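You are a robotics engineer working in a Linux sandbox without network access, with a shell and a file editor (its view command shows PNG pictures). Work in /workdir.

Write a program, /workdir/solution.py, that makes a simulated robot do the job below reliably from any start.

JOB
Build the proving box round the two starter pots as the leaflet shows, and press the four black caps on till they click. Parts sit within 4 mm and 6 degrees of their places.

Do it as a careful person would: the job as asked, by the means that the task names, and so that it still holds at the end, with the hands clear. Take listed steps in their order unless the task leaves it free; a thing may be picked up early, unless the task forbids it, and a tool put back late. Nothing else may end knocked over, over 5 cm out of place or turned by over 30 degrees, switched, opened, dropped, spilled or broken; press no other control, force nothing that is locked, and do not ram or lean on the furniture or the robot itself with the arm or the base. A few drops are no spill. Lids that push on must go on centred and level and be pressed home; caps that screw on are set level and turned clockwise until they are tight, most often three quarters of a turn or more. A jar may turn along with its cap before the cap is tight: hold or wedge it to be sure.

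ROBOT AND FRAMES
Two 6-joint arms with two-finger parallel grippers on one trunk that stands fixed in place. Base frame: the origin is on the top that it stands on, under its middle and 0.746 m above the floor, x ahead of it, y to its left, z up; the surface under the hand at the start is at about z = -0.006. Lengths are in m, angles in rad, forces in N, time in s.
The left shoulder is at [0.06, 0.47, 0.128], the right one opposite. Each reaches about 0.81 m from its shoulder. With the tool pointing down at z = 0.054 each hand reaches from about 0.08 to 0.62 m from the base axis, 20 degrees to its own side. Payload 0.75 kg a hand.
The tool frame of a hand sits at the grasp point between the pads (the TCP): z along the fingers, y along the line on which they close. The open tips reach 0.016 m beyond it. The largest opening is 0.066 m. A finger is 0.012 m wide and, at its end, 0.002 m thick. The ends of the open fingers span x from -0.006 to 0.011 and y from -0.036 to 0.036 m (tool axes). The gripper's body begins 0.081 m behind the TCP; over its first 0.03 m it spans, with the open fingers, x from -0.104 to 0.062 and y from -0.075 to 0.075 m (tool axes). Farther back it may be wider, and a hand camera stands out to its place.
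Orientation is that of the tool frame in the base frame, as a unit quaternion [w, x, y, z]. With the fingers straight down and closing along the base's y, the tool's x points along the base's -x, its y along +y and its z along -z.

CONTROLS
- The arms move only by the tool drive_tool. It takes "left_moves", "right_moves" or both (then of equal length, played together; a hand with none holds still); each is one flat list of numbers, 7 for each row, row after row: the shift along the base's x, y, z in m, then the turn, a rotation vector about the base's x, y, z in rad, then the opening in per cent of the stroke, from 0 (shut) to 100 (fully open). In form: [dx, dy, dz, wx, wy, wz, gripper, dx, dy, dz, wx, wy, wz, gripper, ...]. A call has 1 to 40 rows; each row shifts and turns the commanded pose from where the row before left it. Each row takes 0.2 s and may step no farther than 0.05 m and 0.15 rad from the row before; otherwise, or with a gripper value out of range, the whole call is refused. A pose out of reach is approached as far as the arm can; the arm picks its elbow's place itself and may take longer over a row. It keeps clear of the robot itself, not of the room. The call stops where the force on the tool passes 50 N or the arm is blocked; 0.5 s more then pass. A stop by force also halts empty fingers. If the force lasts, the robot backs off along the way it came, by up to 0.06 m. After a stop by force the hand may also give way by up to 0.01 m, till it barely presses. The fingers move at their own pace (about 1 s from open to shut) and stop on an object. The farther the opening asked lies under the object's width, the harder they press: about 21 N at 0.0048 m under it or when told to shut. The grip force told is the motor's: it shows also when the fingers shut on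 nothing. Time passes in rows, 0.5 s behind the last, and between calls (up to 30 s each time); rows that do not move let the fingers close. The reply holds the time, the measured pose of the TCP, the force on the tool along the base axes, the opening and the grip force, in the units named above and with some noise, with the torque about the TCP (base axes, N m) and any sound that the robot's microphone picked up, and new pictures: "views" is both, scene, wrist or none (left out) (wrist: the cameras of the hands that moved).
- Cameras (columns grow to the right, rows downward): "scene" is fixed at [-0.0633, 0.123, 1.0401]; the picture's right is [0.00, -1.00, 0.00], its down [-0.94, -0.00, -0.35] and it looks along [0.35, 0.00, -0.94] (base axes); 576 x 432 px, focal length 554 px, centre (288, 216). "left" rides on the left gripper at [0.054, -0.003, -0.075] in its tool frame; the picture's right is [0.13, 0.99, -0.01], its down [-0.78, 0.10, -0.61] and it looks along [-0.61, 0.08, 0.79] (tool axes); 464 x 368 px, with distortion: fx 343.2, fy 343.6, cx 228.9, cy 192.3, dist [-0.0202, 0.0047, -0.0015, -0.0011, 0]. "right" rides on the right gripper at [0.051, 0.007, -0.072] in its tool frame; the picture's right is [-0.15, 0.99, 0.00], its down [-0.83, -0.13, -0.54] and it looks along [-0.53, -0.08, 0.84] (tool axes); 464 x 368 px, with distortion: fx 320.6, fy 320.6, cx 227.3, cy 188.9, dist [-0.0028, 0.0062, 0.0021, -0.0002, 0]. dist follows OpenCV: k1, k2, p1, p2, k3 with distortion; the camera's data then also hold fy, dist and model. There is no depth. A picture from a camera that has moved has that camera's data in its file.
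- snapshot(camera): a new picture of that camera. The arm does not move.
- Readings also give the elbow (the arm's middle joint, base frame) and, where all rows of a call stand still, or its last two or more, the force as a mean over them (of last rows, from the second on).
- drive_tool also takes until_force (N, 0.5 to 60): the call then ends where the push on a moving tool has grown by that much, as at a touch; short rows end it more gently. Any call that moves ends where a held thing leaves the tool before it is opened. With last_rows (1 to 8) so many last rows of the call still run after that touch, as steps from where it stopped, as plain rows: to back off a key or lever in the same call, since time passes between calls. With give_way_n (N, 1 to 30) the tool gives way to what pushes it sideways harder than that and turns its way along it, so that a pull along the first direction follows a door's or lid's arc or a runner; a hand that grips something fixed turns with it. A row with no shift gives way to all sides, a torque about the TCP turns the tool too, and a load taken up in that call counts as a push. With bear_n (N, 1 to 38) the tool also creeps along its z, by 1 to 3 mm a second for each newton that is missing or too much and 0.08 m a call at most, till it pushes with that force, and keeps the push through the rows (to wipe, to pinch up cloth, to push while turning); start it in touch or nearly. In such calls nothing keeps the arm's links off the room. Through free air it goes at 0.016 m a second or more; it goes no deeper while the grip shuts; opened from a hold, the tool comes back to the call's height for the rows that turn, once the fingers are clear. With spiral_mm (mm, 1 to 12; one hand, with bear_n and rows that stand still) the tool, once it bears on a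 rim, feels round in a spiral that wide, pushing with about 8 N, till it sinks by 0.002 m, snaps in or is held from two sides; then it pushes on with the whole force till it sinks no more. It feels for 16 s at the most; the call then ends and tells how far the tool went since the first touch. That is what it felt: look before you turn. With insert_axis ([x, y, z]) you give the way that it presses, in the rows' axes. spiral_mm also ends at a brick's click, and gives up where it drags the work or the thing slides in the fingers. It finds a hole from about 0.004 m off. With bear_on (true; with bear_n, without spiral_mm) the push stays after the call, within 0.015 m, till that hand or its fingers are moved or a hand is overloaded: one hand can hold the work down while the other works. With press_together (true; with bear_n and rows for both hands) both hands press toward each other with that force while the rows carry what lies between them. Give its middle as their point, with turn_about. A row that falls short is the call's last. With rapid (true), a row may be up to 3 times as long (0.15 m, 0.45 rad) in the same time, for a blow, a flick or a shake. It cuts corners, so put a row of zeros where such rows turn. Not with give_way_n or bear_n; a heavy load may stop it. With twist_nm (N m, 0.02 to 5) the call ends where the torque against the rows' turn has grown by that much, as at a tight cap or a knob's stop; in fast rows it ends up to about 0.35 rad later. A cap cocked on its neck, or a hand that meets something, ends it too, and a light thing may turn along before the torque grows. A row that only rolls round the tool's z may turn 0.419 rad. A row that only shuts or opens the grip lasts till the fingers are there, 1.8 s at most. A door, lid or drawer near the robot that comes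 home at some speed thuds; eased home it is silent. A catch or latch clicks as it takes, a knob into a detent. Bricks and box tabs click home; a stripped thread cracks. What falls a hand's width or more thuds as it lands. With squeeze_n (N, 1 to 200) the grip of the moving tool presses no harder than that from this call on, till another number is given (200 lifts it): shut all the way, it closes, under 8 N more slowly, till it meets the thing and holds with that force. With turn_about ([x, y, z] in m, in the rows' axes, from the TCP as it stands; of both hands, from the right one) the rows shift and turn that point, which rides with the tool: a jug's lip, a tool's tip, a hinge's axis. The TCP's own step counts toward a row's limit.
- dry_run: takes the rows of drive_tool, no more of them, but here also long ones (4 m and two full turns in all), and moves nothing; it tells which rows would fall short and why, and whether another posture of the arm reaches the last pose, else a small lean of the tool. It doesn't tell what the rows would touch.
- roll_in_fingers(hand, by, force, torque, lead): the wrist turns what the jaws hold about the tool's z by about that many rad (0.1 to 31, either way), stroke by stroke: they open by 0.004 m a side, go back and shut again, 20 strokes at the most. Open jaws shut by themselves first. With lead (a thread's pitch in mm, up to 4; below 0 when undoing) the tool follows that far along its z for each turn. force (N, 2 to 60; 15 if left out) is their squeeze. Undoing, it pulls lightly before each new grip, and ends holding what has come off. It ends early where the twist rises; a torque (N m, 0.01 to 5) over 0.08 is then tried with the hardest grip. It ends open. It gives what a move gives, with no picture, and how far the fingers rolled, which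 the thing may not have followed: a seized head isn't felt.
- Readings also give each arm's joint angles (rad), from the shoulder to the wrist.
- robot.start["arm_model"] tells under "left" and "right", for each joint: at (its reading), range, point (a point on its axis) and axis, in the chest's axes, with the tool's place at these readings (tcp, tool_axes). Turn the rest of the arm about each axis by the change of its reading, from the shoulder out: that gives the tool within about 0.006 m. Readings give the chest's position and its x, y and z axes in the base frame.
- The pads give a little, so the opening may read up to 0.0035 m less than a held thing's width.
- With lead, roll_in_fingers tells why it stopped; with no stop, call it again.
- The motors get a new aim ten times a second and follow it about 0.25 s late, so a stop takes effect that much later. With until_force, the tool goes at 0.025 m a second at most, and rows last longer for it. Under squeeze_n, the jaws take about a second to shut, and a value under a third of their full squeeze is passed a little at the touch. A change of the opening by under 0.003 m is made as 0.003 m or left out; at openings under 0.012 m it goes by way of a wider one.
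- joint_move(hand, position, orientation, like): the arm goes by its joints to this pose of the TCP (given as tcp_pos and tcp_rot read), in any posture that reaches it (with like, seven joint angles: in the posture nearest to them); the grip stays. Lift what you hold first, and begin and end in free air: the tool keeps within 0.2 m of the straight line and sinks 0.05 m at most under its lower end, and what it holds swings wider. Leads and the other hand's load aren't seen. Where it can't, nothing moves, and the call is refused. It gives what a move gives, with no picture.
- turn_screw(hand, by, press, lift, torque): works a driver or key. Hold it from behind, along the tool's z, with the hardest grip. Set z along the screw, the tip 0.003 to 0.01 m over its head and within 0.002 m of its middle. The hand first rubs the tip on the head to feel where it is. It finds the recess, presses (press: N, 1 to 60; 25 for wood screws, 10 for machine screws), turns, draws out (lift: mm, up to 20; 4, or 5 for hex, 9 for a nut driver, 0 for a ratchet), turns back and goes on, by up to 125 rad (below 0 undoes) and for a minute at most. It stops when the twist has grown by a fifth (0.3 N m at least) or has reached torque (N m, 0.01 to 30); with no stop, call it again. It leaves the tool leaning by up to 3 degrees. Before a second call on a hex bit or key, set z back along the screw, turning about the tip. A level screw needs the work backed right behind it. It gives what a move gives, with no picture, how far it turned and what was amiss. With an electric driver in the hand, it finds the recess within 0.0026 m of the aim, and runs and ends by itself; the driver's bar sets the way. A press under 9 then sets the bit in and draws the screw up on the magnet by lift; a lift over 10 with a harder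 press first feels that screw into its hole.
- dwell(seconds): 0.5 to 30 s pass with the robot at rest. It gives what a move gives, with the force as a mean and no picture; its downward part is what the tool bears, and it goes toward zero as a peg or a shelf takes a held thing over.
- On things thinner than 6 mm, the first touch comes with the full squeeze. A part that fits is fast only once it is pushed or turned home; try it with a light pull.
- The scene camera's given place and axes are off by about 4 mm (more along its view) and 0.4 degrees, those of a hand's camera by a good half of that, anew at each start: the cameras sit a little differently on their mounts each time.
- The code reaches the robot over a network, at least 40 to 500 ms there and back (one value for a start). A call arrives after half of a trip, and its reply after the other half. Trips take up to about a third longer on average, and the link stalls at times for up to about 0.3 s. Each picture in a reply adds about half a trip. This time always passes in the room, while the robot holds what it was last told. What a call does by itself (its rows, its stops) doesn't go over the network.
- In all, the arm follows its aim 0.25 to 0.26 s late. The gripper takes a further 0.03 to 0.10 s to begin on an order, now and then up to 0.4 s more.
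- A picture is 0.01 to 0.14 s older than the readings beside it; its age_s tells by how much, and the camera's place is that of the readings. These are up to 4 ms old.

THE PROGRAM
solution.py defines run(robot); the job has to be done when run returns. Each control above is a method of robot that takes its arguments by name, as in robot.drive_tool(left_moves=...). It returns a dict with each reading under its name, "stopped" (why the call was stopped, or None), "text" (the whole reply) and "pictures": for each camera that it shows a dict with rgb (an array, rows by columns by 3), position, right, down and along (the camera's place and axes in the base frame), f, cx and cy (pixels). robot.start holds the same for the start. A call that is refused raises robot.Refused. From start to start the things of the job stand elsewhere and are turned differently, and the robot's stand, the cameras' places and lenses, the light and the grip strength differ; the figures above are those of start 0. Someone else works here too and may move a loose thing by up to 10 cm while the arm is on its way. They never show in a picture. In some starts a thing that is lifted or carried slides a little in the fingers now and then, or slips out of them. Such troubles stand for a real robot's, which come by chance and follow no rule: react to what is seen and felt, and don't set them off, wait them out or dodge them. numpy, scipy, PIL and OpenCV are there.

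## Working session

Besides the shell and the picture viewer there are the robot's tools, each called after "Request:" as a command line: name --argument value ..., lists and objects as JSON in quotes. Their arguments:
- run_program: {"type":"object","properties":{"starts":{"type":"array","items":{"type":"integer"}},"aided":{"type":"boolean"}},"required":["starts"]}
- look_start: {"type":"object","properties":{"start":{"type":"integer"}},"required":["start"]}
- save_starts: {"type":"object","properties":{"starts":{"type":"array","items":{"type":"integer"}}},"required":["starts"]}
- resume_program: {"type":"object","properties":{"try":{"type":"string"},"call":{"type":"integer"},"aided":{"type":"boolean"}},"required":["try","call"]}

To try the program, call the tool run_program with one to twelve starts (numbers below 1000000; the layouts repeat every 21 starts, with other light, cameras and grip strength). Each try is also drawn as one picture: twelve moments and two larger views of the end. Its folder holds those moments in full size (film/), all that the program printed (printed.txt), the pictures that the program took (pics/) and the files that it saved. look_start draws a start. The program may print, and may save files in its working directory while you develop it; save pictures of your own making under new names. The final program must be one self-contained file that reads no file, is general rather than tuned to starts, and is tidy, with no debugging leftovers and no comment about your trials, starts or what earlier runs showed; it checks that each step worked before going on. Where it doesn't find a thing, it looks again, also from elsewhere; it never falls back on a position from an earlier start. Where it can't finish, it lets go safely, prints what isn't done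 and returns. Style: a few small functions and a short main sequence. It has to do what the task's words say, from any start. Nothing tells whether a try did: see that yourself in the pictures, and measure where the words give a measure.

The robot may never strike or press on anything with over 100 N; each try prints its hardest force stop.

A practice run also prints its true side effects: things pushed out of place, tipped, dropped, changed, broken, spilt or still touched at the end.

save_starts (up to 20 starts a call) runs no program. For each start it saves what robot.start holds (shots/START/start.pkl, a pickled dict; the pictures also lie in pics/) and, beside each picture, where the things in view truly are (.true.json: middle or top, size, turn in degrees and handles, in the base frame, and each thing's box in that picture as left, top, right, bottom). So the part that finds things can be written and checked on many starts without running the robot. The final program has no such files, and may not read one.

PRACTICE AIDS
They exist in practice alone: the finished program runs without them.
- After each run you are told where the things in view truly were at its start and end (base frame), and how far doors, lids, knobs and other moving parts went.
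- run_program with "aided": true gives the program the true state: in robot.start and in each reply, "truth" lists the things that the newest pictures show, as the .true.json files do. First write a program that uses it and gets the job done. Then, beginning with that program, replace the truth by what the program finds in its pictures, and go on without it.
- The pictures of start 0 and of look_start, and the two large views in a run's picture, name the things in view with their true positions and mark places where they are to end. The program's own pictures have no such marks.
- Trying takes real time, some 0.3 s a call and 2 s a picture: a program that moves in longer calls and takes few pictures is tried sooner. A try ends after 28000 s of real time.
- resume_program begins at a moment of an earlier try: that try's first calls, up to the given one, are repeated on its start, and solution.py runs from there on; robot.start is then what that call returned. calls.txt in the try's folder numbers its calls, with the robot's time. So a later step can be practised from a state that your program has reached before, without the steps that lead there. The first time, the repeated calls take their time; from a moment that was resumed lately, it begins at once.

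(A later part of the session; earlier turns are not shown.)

```bash
cd /workdir && cat src/j_handle.py
```

```text
# ---------------------------------------------------------------- keeping track

def track(views, body, shift, twist, about=None, factors=(1,), riders=()):
    """Fits a body that may have moved a little since it was last seen, or, if that fits clearly better, more."""
    world, needed = body.world, 0.3 if body.shape is PANE else 0.45
    best = before = world.remember()
    for factor in factors:
        if needed + 0.003 * factor < 0.82:
            body.loosen(factor * np.array(shift), factor * np.array(twist), about)
            result = fit(views, [body, *riders], needed + 0.003 * factor)
            if result.good:
                best, needed = world.remember(), result.support + 0.025 + 2.5 / result.amount
            world.recall(before)
    world.recall(best)
    return best is not before


def track_seat(views, seat):
    if seat.landmarks:
        base, *riders = seat.landmarks
        for rider in riders:
            rider.loosen((0.08, 0.08, 0.02), (0.04, 0.04, 0.3 if rider.shape is POST else 0.04))
        found = track(views, base, (0.1, 0.1, 0), (0, 0, 0.05), None, (1, 15, 50), riders)
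        if not found and not riders and clearest(views, base, 1, 80):
            raise base.world.lose(base, "the base is not where it was")


def track_held(views, arm, factors=(1, 4, 12)):
    return track(views, arm.held, (0.4, 0.05, 0.4), (0.1, 0.7, 0.1), arm.hand.pose @ frame(PINCH), factors)


def still_there(views, part):
    found = track(views, part, 0.3, 0.3, frame(part.middle), (1, 8))
    return found and (part.shape is PANE or colour_match(views, part) > 0.15)


def observe(arm, seat):
    """Looks at the held part and its seat with both hands' cameras."""
    views = [arm.look(), arm.other.look()]
    track_seat(views, seat)
    return track_held(views, arm)


def observe_anew(arm, seat):
    """Looks at the held part and its seat from another side."""
    views = [arm.other.look()] if watch(arm.other, arm.held, seat) else [arm.look()]
    track_seat(views, seat)
    return track_held(views, arm, (0.2, 4, 12))


# ---------------------------------------------------------------- handling parts

ROUGHLY, CLOSELY, FINELY = np.array([[3, 3, 8, 60, 60, 60], [1.6, 1.6, 3, 50, 50, 50], [0.9, 0.9, 3, 25, 25, 80]]) * MM


def check_on(arm, part, needed):
    """Makes sure from a few sides that a part is where it is thought to be."""
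    views = views_of(arm, part.middle, (0.2, 0.32), 3) or views_of(arm, part.middle, (0.32, 0.5), 3)
    if not still_there(views, part) if views else needed:
        raise part.world.lose(part, "it is not where it was")
    return views


def approach(plan):
    """Brings the open hand near its grip and makes sure that the part is still there."""
    arm, part = plan.arm, plan.part
    park(arm.other)
    arm.opening = STROKE
    if part.doubtful:
        check_on(arm, part, False)
    travel(arm, arm.solve(backed(part.pose @ plan.hold, STANDOFF)))
    if not still_there(views := [arm.look()], part):
        views = check_on(arm, part, True)
        travel(arm, arm.solve(backed(part.pose @ plan.hold, STANDOFF)))
    if part.shape is POST and face_grooves(views, part):
        raise Trouble("its grooves face another way")


def pick(plan):
    arm, part = plan.arm, plan.part
    approach(plan)
    goal, part.origin = part.pose @ plan.hold, part.origin if part.seat else part.pose
    arm.opening = min(plan.width + SPARE, STROKE)
    for pose, tolerances in ((backed(goal, 0.03), ROUGHLY), (goal, CLOSELY)):
        arm.glide(pose)
        arm.settle_at(pose, PINCH, tolerances)
    miss = (apply(inverse(arm.hand.pose) @ goal, PINCH) - PINCH) * (1, 0, 1)
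    if norm(miss) > 3.5 * MM:
        arm.stops.append(arm.posture.angles)
        arm.glide(backed(goal, STANDOFF))
        raise Trouble("something is in the fingers' way")
    arm.open_to(0)
    if not 0.9 * plan.width - 2.6 * MM < arm.gap < plan.width + 3 * MM:
        arm.open_to(plan.width + SPARE)
        arm.glide(backed(goal, STANDOFF))
        raise part.world.lose(part, "the fingers missed it")
    part.put(arm.hand.pose @ frame(miss) @ inverse(plan.hold), arm.hand)
    part.loosen((1, 0.4, 1), (1.5, 2, 1.5), arm.hand.pose @ frame(PINCH))
    part.loosen((3 * part.shape.thin, 0, 0), 0, part.pose)
    arm.held = part


def lift_clear(arm):
    """Lifts the held part straight up till it is clear of its seat and its neighbours."""
    part, things = arm.held, Room(arm).things
    if seat := part.seat:
        seat.part = part.seat = None
        arm.glide(raised(arm.hand.pose, seat.entry), 6 * MM, free=False)
    heights = np.arange(LIFT if part.pose[2, 3] < 0.1 else HOVER, 0.125, 0.01)
    gaps = (things.query(part.cloud() + (height - 8 * MM) * EZ, distance_upper_bound=5 * MM)[0].min() for height in heights)
    arm.glide(raised(arm.hand.pose, next((height for height, gap in zip(heights, gaps) if gap == np.inf), heights[0])))
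    track_held([arm.look()], arm)


def carry_to(arm, seat, height):
    """The pose of the tool that puts the held part so high over its seat."""
    return raised(seat.pose, height) @ inverse(arm.held.pose) @ arm.hand.pose


def bring_over(arm, seat):
    """Carries the held part over its seat, and gives the height at which it has to be let go."""
    part = arm.held
    cost, number, early = best_release(Room(arm, part), part, inverse(part.pose) @ arm.hand.pose, seat, arm.gap)
    if cost == np.inf:
        raise Trouble("it sits badly in the fingers")
    part.relabel(inverse(part.alike[number]))
    park(arm.other)
    travel(arm, arm.solve(carry_to(arm, seat, seat.entry + HOVER)))
    down = carry_to(arm, seat, early)
    arm.intent = [angles for angles in (arm.solve(down), arm.solve(backed(down, STANDOFF))) if angles is not None]
    watch(arm.other, part, seat)
    observe(arm, seat)
    return early


def line_up(arm, seat, failures):
    """Holds the part just above the mouth of its seat and looks till both are known well enough."""
    part = arm.held
    arm.glide(carry_to(arm, seat, seat.entry + 5 * MM))
    seen = observe(arm, seat)
    for looks in range(3):
        if not seen or looks < min(failures, 1) or looks < 2 and doubt(part, seat) > 0.65 * part.tolerances[0]:
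            seen = observe_anew(arm, seat) or seen
    if not seen:
        raise Trouble("it is not to be seen in the hand")


def enter(arm, seat, failures):
    """Dips the held part into the mouth of its seat, and tells whether all its feet went in."""
    part = arm.held
    line_up(arm, seat, failures)
    aside = frame((*RANDOM.standard_normal(2) * 0.3 * MM * min(max(failures - 1, 0), 3), 0))
    foot = (inverse(arm.hand.pose) @ part.pose)[:3, 3]
    arm.settle_at(aside @ carry_to(arm, seat, seat.entry), foot, part.tolerances, 4.5 * MM, 20, heading(seat.pose))
    arm.dip(seat.heights(part).mean() - seat.entry + 4 * MM, foot, min(seat.entry, 7 * MM))
    if seat.entry < 5 * MM:
        return seat.heights(part).mean() < 2 * MM or norm(difference(part.pose, seat.pose)[:2]) < MM
    observe(arm, seat)
    return seat.heights(part).max() < seat.entry - 4 * MM and norm(difference(part.pose, seat.pose)[:2]) < 3 * MM


def lower(arm, seat, goal):
    """Slides the part down its seat in short stages; where it sticks, the hand eases off and lines it up anew."""
    part, jams = arm.held, 0
    while jams < 4:
        before = seat.heights(part).mean()
        stage = max(before - 14 * MM, goal)
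        arm.glide(carry_to(arm, seat, stage), 8 * MM, free=False)
        height = seat.heights(part).mean()
        if stage == goal and height < max(goal, 0) + 3 * MM:
            return
        if height > (before + stage) / 2:
            jams += 1
            arm.glide(carry_to(arm, seat, height + 2 * MM), free=False)
            observe(arm, seat)
    if height > max(goal + 6 * MM, 0.4 * seat.entry):
        raise Trouble("it jams in its seat")


def release(arm, ground):
    part, arm.held, arm.intent = arm.held, None, []
    part.attach(ground)
    arm.send([arm.aim_for(arm.posture.readings)])
    arm.open_to(arm.gap + RELEASE + 2 * MM)
    arm.glide(backed(arm.hand.pose, STANDOFF))


def inspect(arm, part, seat):
    """Finds out where a part has come to rest in its seat. A sheet that slid down its grooves is still in them."""
    fall, thin, seen = max(seat.heights(part).mean(), 0), part.shape.thin, False
    part.put(raised(seat.pose, fall / 5), seat.ground)
    part.loosen((0.6, 0.6, 1 + 0.4 * fall / MM), 0.3 if thin else (0.7, 0.7, 1.5))
    for looks in range(3):
        views = [arm.other.look()] if looks and watch(arm.other, part, seat) else [arm.look(), arm.other.look()]
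        track_seat(views, seat)
        seen = track(views, part, 1, 1, factors=(0,) if thin and seat.guides else (0, 3)) or seen
        if seen and doubt(part, seat) < 0.8 * MM and (looks or seat.holds(part)):
            break
    if not seen and not thin:
        raise part.world.lose(part, "it is not where it was let go")


def place(arm, seat):
    """Puts the held part into a seat and lets go."""
    lift_clear(arm)
    early = bring_over(arm, seat)
    if not any(enter(arm, seat, failures) for failures in range(8)):
        raise Trouble("it does not go in")
    lower(arm, seat, early or -2 * MM)
    release(arm, seat.ground)


def move(plan):
    """Picks a part up and seats it. If that fails twice, the part is put back."""
    arm, part, clicks = plan.arm, plan.part, plan.part.world.clicks
    pick(plan)
    for seat in [plan.seat] * 2 + [spot(part, part.origin)] * 2:
        try:
            place(arm, seat)
            seat.fast = part.world.clicks > clicks
            return inspect(arm, part, seat)
        except Trouble:
            if not arm.held:
                arm.glide(raised(arm.hand.pose, LIFT))
                raise
    set_down(arm)
    raise part.world.lose(part, "it could not be seated")


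def set_down(arm):
    """Lowers the held part till something bears it, and lets go."""
    with contextlib.suppress(Trouble):
        height = np.inf
        while arm.hand.pose[2, 3] < height - 4 * MM:
            height = arm.hand.pose[2, 3]
            arm.glide(raised(arm.hand.pose, -12 * MM), free=False)
    if arm.held:
        release(arm, arm.world.table)


def touch(arm, target, point):
    """Brings a point of the hand down on a target."""
    goal = target @ frame(-point)
    arm.glide(raised(goal, 5 * MM))
    arm.settle_at(goal, point, FINELY, 5 * MM, 12)
    arm.dip(apply(arm.hand.pose, point)[2] - target[2, 3] + 2.5 * MM, point)


def lowest_tip(axes):
    """The point with which the shut fingertips, held this way, meet a level face."""
    return TIP - np.clip(axes[2, 0] / 0.08, -1, 1) * 4.6 * MM * EX


def push_home(part, seat, hardest):
    """Bears on the middle of a part's top with the shut fingertips, harder and harder till it clicks."""
    corners = part.shape.corners
    top = corners[corners[:, 2] > part.shape.high[2] - 0.1 * MM].mean(0) * part.scale
    poses = [frame(apply(part.pose, top), grip.axes) @ frame(-lowest_tip(grip.axes))
             for grip in grips((0, 0, 0), 0, range(0, 360, 30), 45)]
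    choices = [(*best_posture(Room(arm, part), poses, 0, HOVER), arm) for arm in part.world.arms]
    cost, number, arm = min(choices, key=lambda choice: choice[0])
    if cost == np.inf:
        raise Trouble("its top is out of reach")
    axes = poses[number][:3, :3]
    park(arm.other)
    arm.opening = 0
    travel(arm, arm.solve(raised(poses[number], HOVER)))
    arm.intent = [arm.solve(backed(poses[number], STANDOFF))]
    watch(arm.other, part, seat)
    views = [arm.look(), arm.other.look()]
    track_seat(views, seat)
    track(views, part, 0.3, 0.3)
    touch(arm, frame(apply(part.pose, top), axes), lowest_tip(axes))
    arm.bear(hardest, lowest_tip(axes))
    arm.glide(backed(poses[number], STANDOFF))
    inspect(arm, part, seat)
```

```bash
cd /workdir && cat src/b_shapes.py src/d_vision.py
```

```text
# ---------------------------------------------------------------- shapes

# Log brightness, red less green and green less blue of each material, and how much they vary.
MATERIALS = {
    "unknown": ((-0.6, 0.05, 0.1), (1.5, 0.6, 0.6)),
    "table": ((-0.33, 0.14, 0.3), (0.22, 0.07, 0.13)),
    "mat": ((-0.7, -0.13, -0.075), (0.2, 0.035, 0.03)),
    "holder": ((-0.9, -0.13, -0.075), (0.25, 0.04, 0.035)),
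    "black": ((-1.15, -0.01, -0.04), (0.25, 0.05, 0.04)),
    "hole": ((-1.5, 0.18, 0.15), (0.35, 0.13, 0.17)),
    "walnut": ((-0.93, 0.3, 0.11), (0.25, 0.09, 0.09)),
    "beech": ((-0.48, 0.26, 0.34), (0.24, 0.08, 0.14)),
    "groove": ((-1.1, 0.25, 0.22), (0.3, 0.1, 0.14)),
    "white": ((-0.05, 0.01, 0.01), (0.2, 0.04, 0.05)),
    "steel": ((-0.35, 0.04, 0.06), (0.35, 0.07, 0.11)),
    "green": ((-0.72, -0.29, 0.13), (0.2, 0.08, 0.06)),
    "red": ((-0.62, 0.92, 0.02), (0.2, 0.2, 0.26)),
    "blue": ((-0.58, -0.36, -0.37), (0.18, 0.14, 0.09)),
    "jar": ((-0.55, 0.12, 0.12), (0.25, 0.12, 0.14)),
    "glass": ((-0.5, -0.23, -0.085), (0.18, 0.03, 0.03)),
    "glass before table": ((-0.25, 0, 0.2), (0.15, 0.04, 0.06)),
    "cap": ((-1.05, 0.02, 0.02), (0.28, 0.05, 0.09)),
}
MATERIAL = {name: number for number, name in enumerate(MATERIALS)}
COLOURS, COLOUR_SPREADS = np.array(list(MATERIALS.values())).transpose(1, 0, 2)


def piece(corners, material, face=None, sharp=True, margin=1.5):
    """A convex piece (mm). Only sharp pieces lend their edges; with face, only that face's."""
    return SimpleNamespace(corners=np.array(corners, float) * MM, material=MATERIAL[material],
                           face=face, sharp=sharp, margin=margin * MM)


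def span(middle, half):
    return middle - half, middle + half


def block(x, y, z, material, **options):
    ranges = [span(0, side) if np.isscalar(side) else side for side in (x, y, z)]
    return piece(list(itertools.product(*ranges)), material, **options)


def drum(radius, z, material, at=(0, 0), **options):
    radii = np.broadcast_to(radius, len(z))
    sides = 12 if max(radii) < 6 else 20 if max(radii) < 20 else 28
    angles = np.arange(sides) * 2 * math.pi / sides
    radii = radii * (1 + 3.3 / sides ** 2)
    corners = [(at[0] + r * math.cos(a), at[1] + r * math.sin(a), h) for r, h in zip(radii, z) for a in angles]
    return piece(corners, material, **options)


def hull_faces(corners):
    """The planes of a convex piece, and its edges as (end, end, plane, plane)."""
    hull = ConvexHull(corners)
    normals = hull.equations[:, :3]
    firsts, face_of = np.unique((normals @ normals.T > 1 - 1e-7).argmax(1), return_inverse=True)
    edges = [(*corners[np.intersect1d(hull.simplices[a], hull.simplices[b])], face_of[a], face_of[b])
             for a, others in enumerate(hull.neighbors) for b in others if face_of[a] < face_of[b]]
    return hull.equations[firsts], edges


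def surface_points(pieces, spacing):
    points = []
    for item in pieces:
        for triangle in item.corners[ConvexHull(item.corners).simplices]:
            count = int(2 * norm(np.ptp(triangle, axis=0)) / spacing) + 1
            a, b = np.triu_indices(count + 1)
            points.append(np.c_[a, b - a, count - b] / count @ triangle)
    points = np.vstack([item.corners for item in pieces] + points)
    return points[np.unique(np.round(points / spacing) @ (1, 1e3, 1e6), return_index=True)[1]]


class Shape:
    """Convex pieces, the main one first, with points spread along their edges and a cloud over their faces."""

    def __init__(self, *pieces, grain=4, thin=False):
        self.pieces, self.cloud, self.thin = pieces, surface_points(pieces, grain * MM), thin
        planes, rows = [], []
        for number, item in enumerate(pieces):
            faces, edges = hull_faces(item.corners)
            for start, end, a, b in edges if item.sharp else ():
                if item.face is None or max(faces[[a, b], :3] @ item.face) > 0.999:
                    rows += self.edge_rows(start, end, item.margin, len(planes) + a, len(planes) + b, len(rows))
            planes += [(*face, number) for face in faces]
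        self.planes, self.owner = np.array(planes)[:, :4], np.array(planes)[:, 4].astype(int)
        self.firsts = np.searchsorted(self.owner, np.arange(len(pieces)))
        self.materials = np.array([item.material for item in pieces])
        rows = np.array(rows).reshape(-1, 9)
        self.points, self.strides = rows[:, :3], rows[:, 3:6]
        self.faces, self.lines = rows[:, 6:8].astype(int), rows[:, 8].astype(int)
        self.corners = np.vstack([item.corners for item in pieces])
        self.low, self.high = self.corners.min(0), self.corners.max(0)
        self.middle, self.radius = pieces[0].corners.mean(0), norm(self.high - self.low) / 2

    @staticmethod
    def edge_rows(start, end, margin, face_a, face_b, line):
        length = norm(end - start)
        used = max(length - 2 * margin, min(length, 3 * MM))
        count = int(np.clip(round(used / (3.5 * MM)), 1, 24))
        stride = unit(end - start) * used / count
        return [(*((start + end) / 2 + stride * (k - (count - 1) / 2)), *stride, face_a, face_b, line)
                for k in range(count)]

    def contour(self, eye):
        """The numbers of the points on the outlines and creases that face the eye."""
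        grazing = 0.12 * self.thin * norm(eye - self.middle)
        front, normals = (self.planes @ np.append(eye, 1) > grazing)[self.faces], self.planes[self.faces, :3]
        crease = front.all(1) & ((normals[:, 0] * normals[:, 1]).sum(1) < 0.5)
        return np.flatnonzero(crease | (front[:, 0] != front[:, 1]))

    def cast(self, eye, rays):
        """How far each ray goes till it meets the shape, and the plane that it meets."""
        reach, met = np.full(len(rays), np.inf), np.zeros(len(rays), int)
        slabs = (np.stack([self.low, self.high]) - eye)[:, None] / (rays + 1e-12)
        near = np.flatnonzero(np.maximum(slabs.min(0).max(1), 0) <= slabs.max(0).min(1))
        if len(near):
            rates = (self.planes[:, :3] @ rays[near].T + 1e-12).astype(np.float32)
            times = -(self.planes @ np.append(eye, 1)).astype(np.float32)[:, None] / rates
            entries, exits = np.where(rates < 0, times, -np.inf), np.where(rates < 0, np.inf, times)
            for first, last in zip(self.firsts, [*self.firsts[1:], len(self.planes)]):
                entry = entries[first:last].max(0)
                hit = (entry > 0) & (entry <= exits[first:last].min(0)) & (entry < reach[near])
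                reach[near[hit]], met[near[hit]] = entry[hit], first + entries[first:last, hit].argmax(0)
        return reach, met


def fence(x, y, width, z, material, **options):
    """Four walls with these outer half sizes."""
    return [block(*sides, z, material, **options) for sign in (-1, 1)
            for sides in ((x, span(sign * (y - width / 2), width / 2)), (span(sign * (x - width / 2), width / 2), y))]


def top_mark(x, y, height, material):
    return block(x, y, (height - 0.2, height + 0.05), material, face=EZ)


def round_hole(radius, height, at):
    return drum(radius, (height - 0.2, height + 0.05), "hole", at, face=EZ)


def pot_shape(colour):
    return Shape(drum(26.2, (49, 61.3), colour), drum(25, (0, 49), "jar"), top_mark(20.2, 7.8, 61.3, "white"))


def sheet_shape(half, material):
    outline = ((half - 2, 0), (half, 2), (half, 95), (half - 2, 97))
    corners = [(side * x, y, z) for side in (-1, 1) for y in (-1.5, 1.5) for x, z in outline]
    return Shape(piece(corners, material, margin=3), thin=True)


def finger_shape(side):
    blade = [(8, 0, 17), (-2, 0, 17), (8, 1.2, 17), (-2, 1.2, 17),
             (24.6, 8.5, -66), (-30, 8.2, -66), (26.7, 32, -66), (-30, 32, -66)]
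    root = [(16, 8, -30), (16, 30, -30), (24, 4, -50), (27, 13, -46), (27, 42, -46),
            (27, 42, -66), (-30, 42, -66), (-30, 9, -66)]
    return Shape(piece(np.array(blade) * (1, side, 1), "black"),
                 piece(np.array(root) * (1, side, 1), "black", sharp=False), grain=7)


def limb_shape(*boxes, grain):
    return Shape(*[block(*box, "black", sharp=False) for box in boxes], grain=grain)


CORNERS = ((-85, -50), (85, -50), (85, 50), (-85, 50))
BOARD, TENON, POST_TOP, PIN_TOP, LID_TOP, SHELF_TOP, MAT_TOP = 30, 16, 113.7, 133, 8, 22.6, 10
RING, VENT = 38, (0, 30)

BASE = Shape(block(110, 75, (0, BOARD), "walnut", face=EZ, margin=4),
             *fence(54.2, 30.2, 3.4, (BOARD, 34.6), "white", face=EZ, margin=5),
             *fence(72.2, 39.2, 3.4, (BOARD, 34.6), "white", face=EZ, margin=5),
             *[top_mark(span(x, 6.15), span(y, 6.15), BOARD, "hole") for x, y in CORNERS])
DISH = Shape(block(49.8, 26, (0, 15.5), "steel", face=EZ, margin=7))
SHELF = Shape(block(68, 35, (SHELF_TOP - 5, SHELF_TOP), "beech", face=EZ), block(4.8, 21.5, (SHELF_TOP, 49), "beech"),
              *[block(span(x, 5), 35, (0, SHELF_TOP - 5), "beech") for x in (-63, 63)],
              *[top_mark(span(x, 15.8), span(y, 2.7), SHELF_TOP, "hole") for x in (-RING, RING) for y in (-12, 0, 12)])
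RYE, WHEAT = pot_shape("red"), pot_shape("blue")
POST = Shape(block(9.95, 9.95, (TENON, POST_TOP), "beech"), block(5.6, 5.6, (0, TENON), "beech"),
             drum((4, 4, 2.1), (POST_TOP, 128, PIN_TOP), "steel"),
             block((9.8, 10), 2.65, (TENON, POST_TOP), "groove", face=EX),
             block(2.65, (9.8, 10), (TENON, POST_TOP), "groove", face=EY),
             top_mark((5.1, 10), 2.65, POST_TOP, "groove"), top_mark(2.65, (5.1, 10), POST_TOP, "groove"))
PANEL, PANE = sheet_shape(44.3, "green"), sheet_shape(79.3, "glass")
LID = Shape(block(100, 64.9, (0, LID_TOP), "beech"), block(29.4, span(-16, 6.1), (LID_TOP, 33.6), "walnut", margin=3),
            *[round_hole(4.5, LID_TOP, corner) for corner in CORNERS], round_hole(2.9, LID_TOP, VENT))
CAP = Shape(drum((9.9, 9.9, 8), (0, 15, 16.5), "cap"))
THERMOMETER = Shape(drum(15.8, (42, 56), "steel"), drum((0.7, 2, 2), (0, 4, 42), "steel"))

TUBE = Shape(drum(7, (0, 31), "holder"), round_hole(3, 31, (0, 0)))
HOLDER = Shape(block(22, 11, (0, 14), "holder"))
LEAFLET = Shape(piece([(x, y + back, z) for x in (-209, 209) for y, z in ((0, 2), (135, 265)) for back in (0, 2)],
                      "white", margin=5), grain=8)

FINGERS = {side: finger_shape(side) for side in (-1, 1)}
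GRIPPER = limb_shape((32, 75, (-112, -66)), (32, 38, (-200, -112)), ((32, 64), 22, (-105, -64)),
                     ((-106, -32), 24, (-150, -81)), grain=15)
LIMBS = {1: limb_shape((22, 24, (0, 250)), ((-25, 80), 50, (250, 330)), grain=30),
         2: limb_shape((30, 45, (-30, 90)), (22, 24, (90, 200)), (30, 45, (200, 325)), grain=25), 6: GRIPPER}


# ---------------------------------------------------------------- pictures

OPPONENTS = np.array([[1 / 3, 1 / 3, 1 / 3], [1, -1, 0], [0, 1, -1]], np.float32)
PEAKS = 6


def camera_pose(picture):
    left, _, right = np.linalg.svd(np.c_[picture["right"], picture["down"], picture["along"]])
    return frame(picture["position"], left @ right)


class View(Body):
    """A picture of a hand's camera without its lens distortion, and where it was taken."""

    def __init__(self, arm, slack, picture):
        super().__init__(arm.world, [arm.posture, slack, arm.mount])
        self.focal = np.array([picture["f"], picture.get("fy", picture["f"])])
        self.centre = np.array([picture["cx"], picture["cy"]]) - 0.5
        self.size = np.array(picture["rgb"].shape[1::-1])
        lens = np.r_[np.c_[np.diag(self.focal), self.centre], [EZ]]
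        maps = cv2.initUndistortRectifyMap(lens, np.array(picture.get("dist", np.zeros(5)), float), None, lens,
                                           self.size.tolist(), cv2.CV_32FC1)
        self.rgb = cv2.remap(picture["rgb"], *maps, cv2.INTER_CUBIC, borderMode=cv2.BORDER_REPLICATE)
        self.arm, self.fingers = arm, arm.fingers_at(arm.posture, slack)
        self.robot = self.fingers + [body for other in arm.world.arms if other is not arm for body in other.limbs]
        smooth = colours_of(self.rgb)[::3]
        self.grain = np.median(abs(smooth[:, 2:] - smooth[:, :-2]), axis=(0, 1)) * 0.75 + 0.001

    def colours(self):
        """The picture in log opponent colours, with the black fingers as the standard."""
        colours = colours_of(self.rgb)
        return colours + np.float32((-1.6, 0.03, -0.02) - np.median(colours[self.covered(self.fingers)][::9], axis=0))

    def covered(self, bodies, border=1):
        """The pixels that these bodies take up."""
        mask, toward = np.zeros(self.rgb.shape[:2], np.uint8), inverse(self.pose)[2]
        for body in bodies:
            for item in body.shape.pieces:
                corners = apply(body.pose, item.corners * body.scale)
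                if (corners @ toward[:3] + toward[3]).min() > 5 * MM:
                    cv2.fillConvexPoly(mask, cv2.convexHull(np.rint(self.project(corners)).astype(np.int32)), 1)
        return cv2.dilate(mask, np.ones((border, border), np.uint8)) > 0

    def project(self, points):
        local = apply(inverse(self.pose), points)
        return local[..., :2] / np.maximum(local[..., 2:], 1e-4) * self.focal + self.centre

    def rays(self, pixels):
        return unit(np.c_[(pixels - self.centre) / self.focal, np.ones(len(pixels))]) @ self.pose[:3, :3].T

    def shows(self, pixels, border=3):
        return ((pixels > border) & (pixels < self.size - 1 - border)).all(-1)

    def sample(self, pixels):
        grid = pixels.reshape(len(pixels), -1, 2).astype(np.float32)
        values = cv2.remap(np.float32(self.rgb), grid, None, cv2.INTER_LINEAR, borderMode=cv2.BORDER_REPLICATE)
        return values.reshape(*pixels.shape[:-1], 3)

    def scenery(self, body=None):
        """All that can hide something in this view; body comes first."""
        others = [other for other in self.world.bodies + self.robot if other is not body and other.shape is not PANE]
        return [item.frozen() for item in ([body] if body else []) + others]


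def colours_of(rgb):
    return np.log(cv2.GaussianBlur(np.float32(rgb), (0, 0), 1.1) + 10) @ OPPONENTS.T


def shaded(material, normal):
    """The colour of a material on a face that looks this way."""
    return COLOURS[material] + 0.45 * (np.maximum(normal[..., 2:], 0) - 1) * EX


def subset(record, chosen):
    return SimpleNamespace(**{name: values[chosen] for name, values in vars(record).items()})


def joined(records):
    return SimpleNamespace(**{name: np.concatenate([vars(item)[name] for item in records])
                              for name in vars(records[0])})


# ---------------------------------------------------------------- fitting edges

def facing_edges(view, body):
    """The points on the body's outline and creases that lie in the picture."""
    shape, pose = body.shape, body.pose
    index = shape.contour(apply(inverse(pose), view.pose[:3, 3]) / body.scale)
    points = apply(pose, shape.points[index] * body.scale)
    pixels = view.project(points)
    strides = view.project(points + shape.strides[index] @ pose[:3, :3].T * 0.01) - pixels
    edges = SimpleNamespace(index=index, points=points, pixels=pixels, length=100 * norm(strides, axis=1),
                            along=unit(strides), across=unit(strides[:, ::-1] * (-1, 1)))
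    return subset(edges, view.shows(pixels) & (edges.length > 0.5))


def visible_edges(view, body):
    """The edge points that nothing hides, with the change of colour to be expected across them."""
    edges, eye = facing_edges(view, body), view.pose[:3, 3]
    count = len(edges.index)
    rays = view.rays(np.vstack([edges.pixels - 1.2 * edges.across, edges.pixels + 1.2 * edges.across]))
    hit = cast(view.scenery(body) if count else [], eye, rays)
    toward = np.tile(edges.points - eye, (2, 1))
    beyond = np.minimum(hit.reach, 9)[:, None] * rays - toward
    own = (hit.solid == 0) & (hit.piece == np.tile(body.shape.owner[body.shape.faces[edges.index, 0]], 2))
    level = abs((beyond * hit.normal).sum(1)) < 0.3 * MM
    clear = own | level | ((beyond * hit.normal).sum(1) < 0) & ((beyond * rays).sum(1) > -3 * MM) | (hit.solid < 0)
    material, normal = hit.material.reshape(2, count), hit.normal.reshape(2, count, 3)
    alike = material[0] == material[1]
    flush = alike & level.reshape(2, count).all(0) & ((normal[0] * normal[1]).sum(1) > 0.8)
    colour = shaded(material, normal)
    edges.change, edges.doubt = colour[1] - colour[0], np.hypot(*COLOUR_SPREADS[material])
    edges.weight = np.minimum(edges.length / 5, 1) * np.where(alike, 0.4, 1)
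    edges.stretch = np.clip(edges.length, 3, 9)
    if body.shape is PANE:
        inward = np.diff(own.reshape(2, count).astype(float), axis=0).T
        edges.change, edges.doubt = inward * (-0.2, -0.09, -0.02), np.tile((0.15, 0.05, 0.15), (count, 1))
        edges.stretch[:] = 18
        flush |= alike
    return subset(edges, own.reshape(2, count).any(0) & clear.reshape(2, count).all(0) & ~flush)


def find_peaks(view, edges, reach):
    """Adds the places and strengths of the picture's likeliest edges across each model point."""
    steps = np.arange(-reach - 3, reach + 3.1, 0.5)
    sideways = np.linspace(-0.5, 0.5, 1 + int(max(edges.stretch.max(), 9) / 2)) * edges.stretch[:, None]
    pixels = (edges.pixels[:, None, None] + steps[:, None, None] * edges.across[:, None, None]
              + sideways[:, None, :, None] * edges.along[:, None, None])
    profile = cv2.GaussianBlur(view.sample(pixels).mean(2), (9, 1), 1.4)
    slope = (profile[:, 2:] - profile[:, :-2])[:, 4:-4]
    level = cv2.blur(profile, (25, 1))[:, 5:-5] + 10
    size = norm(slope @ OPPONENTS.T / view.grain, axis=2)
    before, here, after = size[:, :-2], size[:, 1:-1], size[:, 2:]
    places = steps[6:-6] + 0.25 * (after - before) / np.maximum(2 * here - before - after, 1e-6)
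    change = (slope / level)[:, 1:-1] @ OPPONENTS.T
    power = ((change / view.grain) ** 2).sum(2) * np.maximum(edges.stretch[:, None] / 9, 1)
    probe = change / edges.doubt[:, None] ** 2
    agreement = (probe * edges.change[:, None]).sum(2) / (norm(probe * edges.doubt[:, None], axis=2) + 1e-9)
    strength = (0.7 * power ** 2 / (power ** 2 + 200) + 0.3 * power / (power + 200)) * np.minimum(2 * ndtr(agreement), 1)
    strength *= (here > before) & (here >= after)
    best = np.argsort(-strength, axis=1)[:, :PEAKS + int(reach / 5)]
    edges.strengths = np.take_along_axis(strength, best, 1).astype(np.float32)
    edges.places = np.clip(np.take_along_axis(places, best, 1), -99, 99).astype(np.float32)


def pixel_rates(view, body, edges):
    """How far each edge point moves across its edge with each number of the state."""
    pose = view.pose
    local = apply(inverse(pose), edges.points)
    gains = edges.across * view.focal / local[:, 2:]
    gains = np.c_[gains, -(gains * local[:, :2]).sum(1) / local[:, 2]] @ pose[:3, :3].T
    rates = np.hstack([gains, np.cross(edges.points, gains)]) @ (body.motion() - view.motion())
    if body.sized:
        rates[:, body.world.size.slot] += (gains * (edges.points - body.pose[:3, 3])).sum(1, keepdims=True) / body.scale
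    return rates, norm(gains, axis=1)


def expected_edges(views, bodies, modes):
    """The visible edge points of each body in each view, and what they would tell about the modes."""
    for view, body in itertools.product(views, bodies):
        edges = visible_edges(view, body)
        if len(edges.index):
            rates, pixels_per_metre = pixel_rates(view, body, edges)
            lines = body.shape.lines[edges.index]
            shared = np.maximum(np.bincount(lines, edges.weight)[lines], 3)
            bias = 0.25 ** 2 + (0.15 * MM * pixels_per_metre) ** 2
            edges.rates, edges.precision = rates @ modes, edges.weight / (0.4 ** 2 + 0.5 * shared * bias)
            yield view, edges


def measure(views, bodies, modes, reach=None):
    """The expected edge points, each with the picture's edges near it."""
    pairs = list(expected_edges(views, bodies, modes))
    if not pairs:
        return None
    if reach is None:
        reach = int(np.clip(3 * max(np.quantile(norm(edges.rates, axis=1), 0.9) for _, edges in pairs), 4, 60))
    for view, edges in pairs:
        find_peaks(view, edges, reach)
    return joined([edges for _, edges in pairs])


def matches(edges, shifts, width):
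    """For shifted edge points: how well they meet the picture's edges, and where those are."""
    pulls = edges.strengths * np.exp(-0.5 * np.minimum(((edges.places - shifts[..., None].astype(np.float32))
                                                        / width) ** 2, 50))
    sharp = pulls * pulls + 1e-12
    return pulls.max(-1), (sharp * edges.places).sum(-1) / sharp.sum(-1)


def settle(edges, guesses, origin, widths, weight):
    """Moves each guess to the best fit nearby; also gives the fits' precision matrices."""
    for width in widths:
        quality, goals = matches(edges, (guesses - origin) @ edges.rates.T, width)
        weighted = (weight * quality / (quality + 0.15))[:, None] * edges.rates.T / max(width, 1) ** 2
        precisions = np.eye(len(origin)) + weighted @ edges.rates
        guesses = np.linalg.solve(precisions, weighted @ (goals + edges.rates @ origin)[..., None])[..., 0]
    return guesses, precisions


def best_guess(edges):
    """Searches all that the filter holds possible for the best fit."""
    count = edges.rates.shape[1]
    blur = np.quantile(norm(edges.rates, axis=1), 0.9)
    share = min(1, 350 / len(edges.index))
    edges = subset(edges, RANDOM.random(len(edges.index)) < share)
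    width = np.clip(blur / 4, 1, 3.5)
    guesses = RANDOM.standard_normal((int(np.clip(40 * blur ** 2, 100, 6000)), count))
    guesses *= RANDOM.uniform(0.3, 1.3, (len(guesses), 1))
    table = matches(edges, np.arange(-64, 65)[:, None] * np.ones(len(edges.index)), width)[0]
    cells = np.clip(guesses @ edges.rates.T + 64.5, 0, 128).astype(int)
    scores = table[cells, np.arange(len(edges.index))] @ edges.weight
    guesses = np.vstack([np.zeros(count), guesses[np.argsort(-scores)[:int(np.clip(5 * blur, 6, 40))]]])
    guesses = settle(edges, guesses, np.zeros(count), np.geomspace(width + 0.5, 0.9, 7), edges.weight)[0]
    scores = matches(edges, guesses @ edges.rates.T, 0.9)[0] @ edges.weight / share - 0.5 * (guesses ** 2).sum(1)
    return guesses[scores.argmax()]


def free_modes(views, bodies):
    """The independent ways, each of one standard deviation, in which the state can change these views."""
    world = bodies[0].world
    motions = [item.motion() for item in [*views, *bodies]]
    rows = np.vstack([world.size.rows() * 0.1] + [motion - motions[0] for motion in motions[1:]])
    values, vectors = np.linalg.eigh(rows @ world.covariance @ rows.T)
    keep = values >= min(1e-9, values[-1])
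    return world.covariance @ rows.T @ vectors[:, keep] / np.sqrt(values[keep])


def fit(views, bodies, needed=0.45):
    """Fits the bodies to the views and updates the filter if enough of their edges are found."""
    world = bodies[0].world
    memory, modes = world.remember(), free_modes(views, bodies)
    result = SimpleNamespace(good=False, support=0.0, amount=0.0, surprise=0.0)
    edges = measure(views, bodies, modes)
    if edges is None or edges.weight.sum() < 4:
        return result
    guess, origin = best_guess(edges), np.zeros(modes.shape[1])
    for _ in range(3):
        if abs(edges.rates @ (guess - origin)).max() > 1.5:
            world.recall(memory, modes @ guess)
            edges, origin = measure(views, bodies, modes, 5), guess
        if edges is None:
            world.recall(memory)
            return result
        (guess,), (precision,) = settle(edges, guess[None], origin, (1.3, 1.0, 0.8), edges.precision)
    result.amount, result.surprise = edges.weight.sum(), norm(guess)
    result.support = matches(edges, edges.rates @ (guess - origin), 1.0)[0] @ edges.weight / result.amount
    result.good = result.support >= needed and result.amount >= 4
    world.recall(memory, modes @ guess if result.good else None)
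    if result.good:
        world.covariance -= modes @ (np.eye(len(guess)) - np.linalg.inv(precision)) @ modes.T
    return result
```

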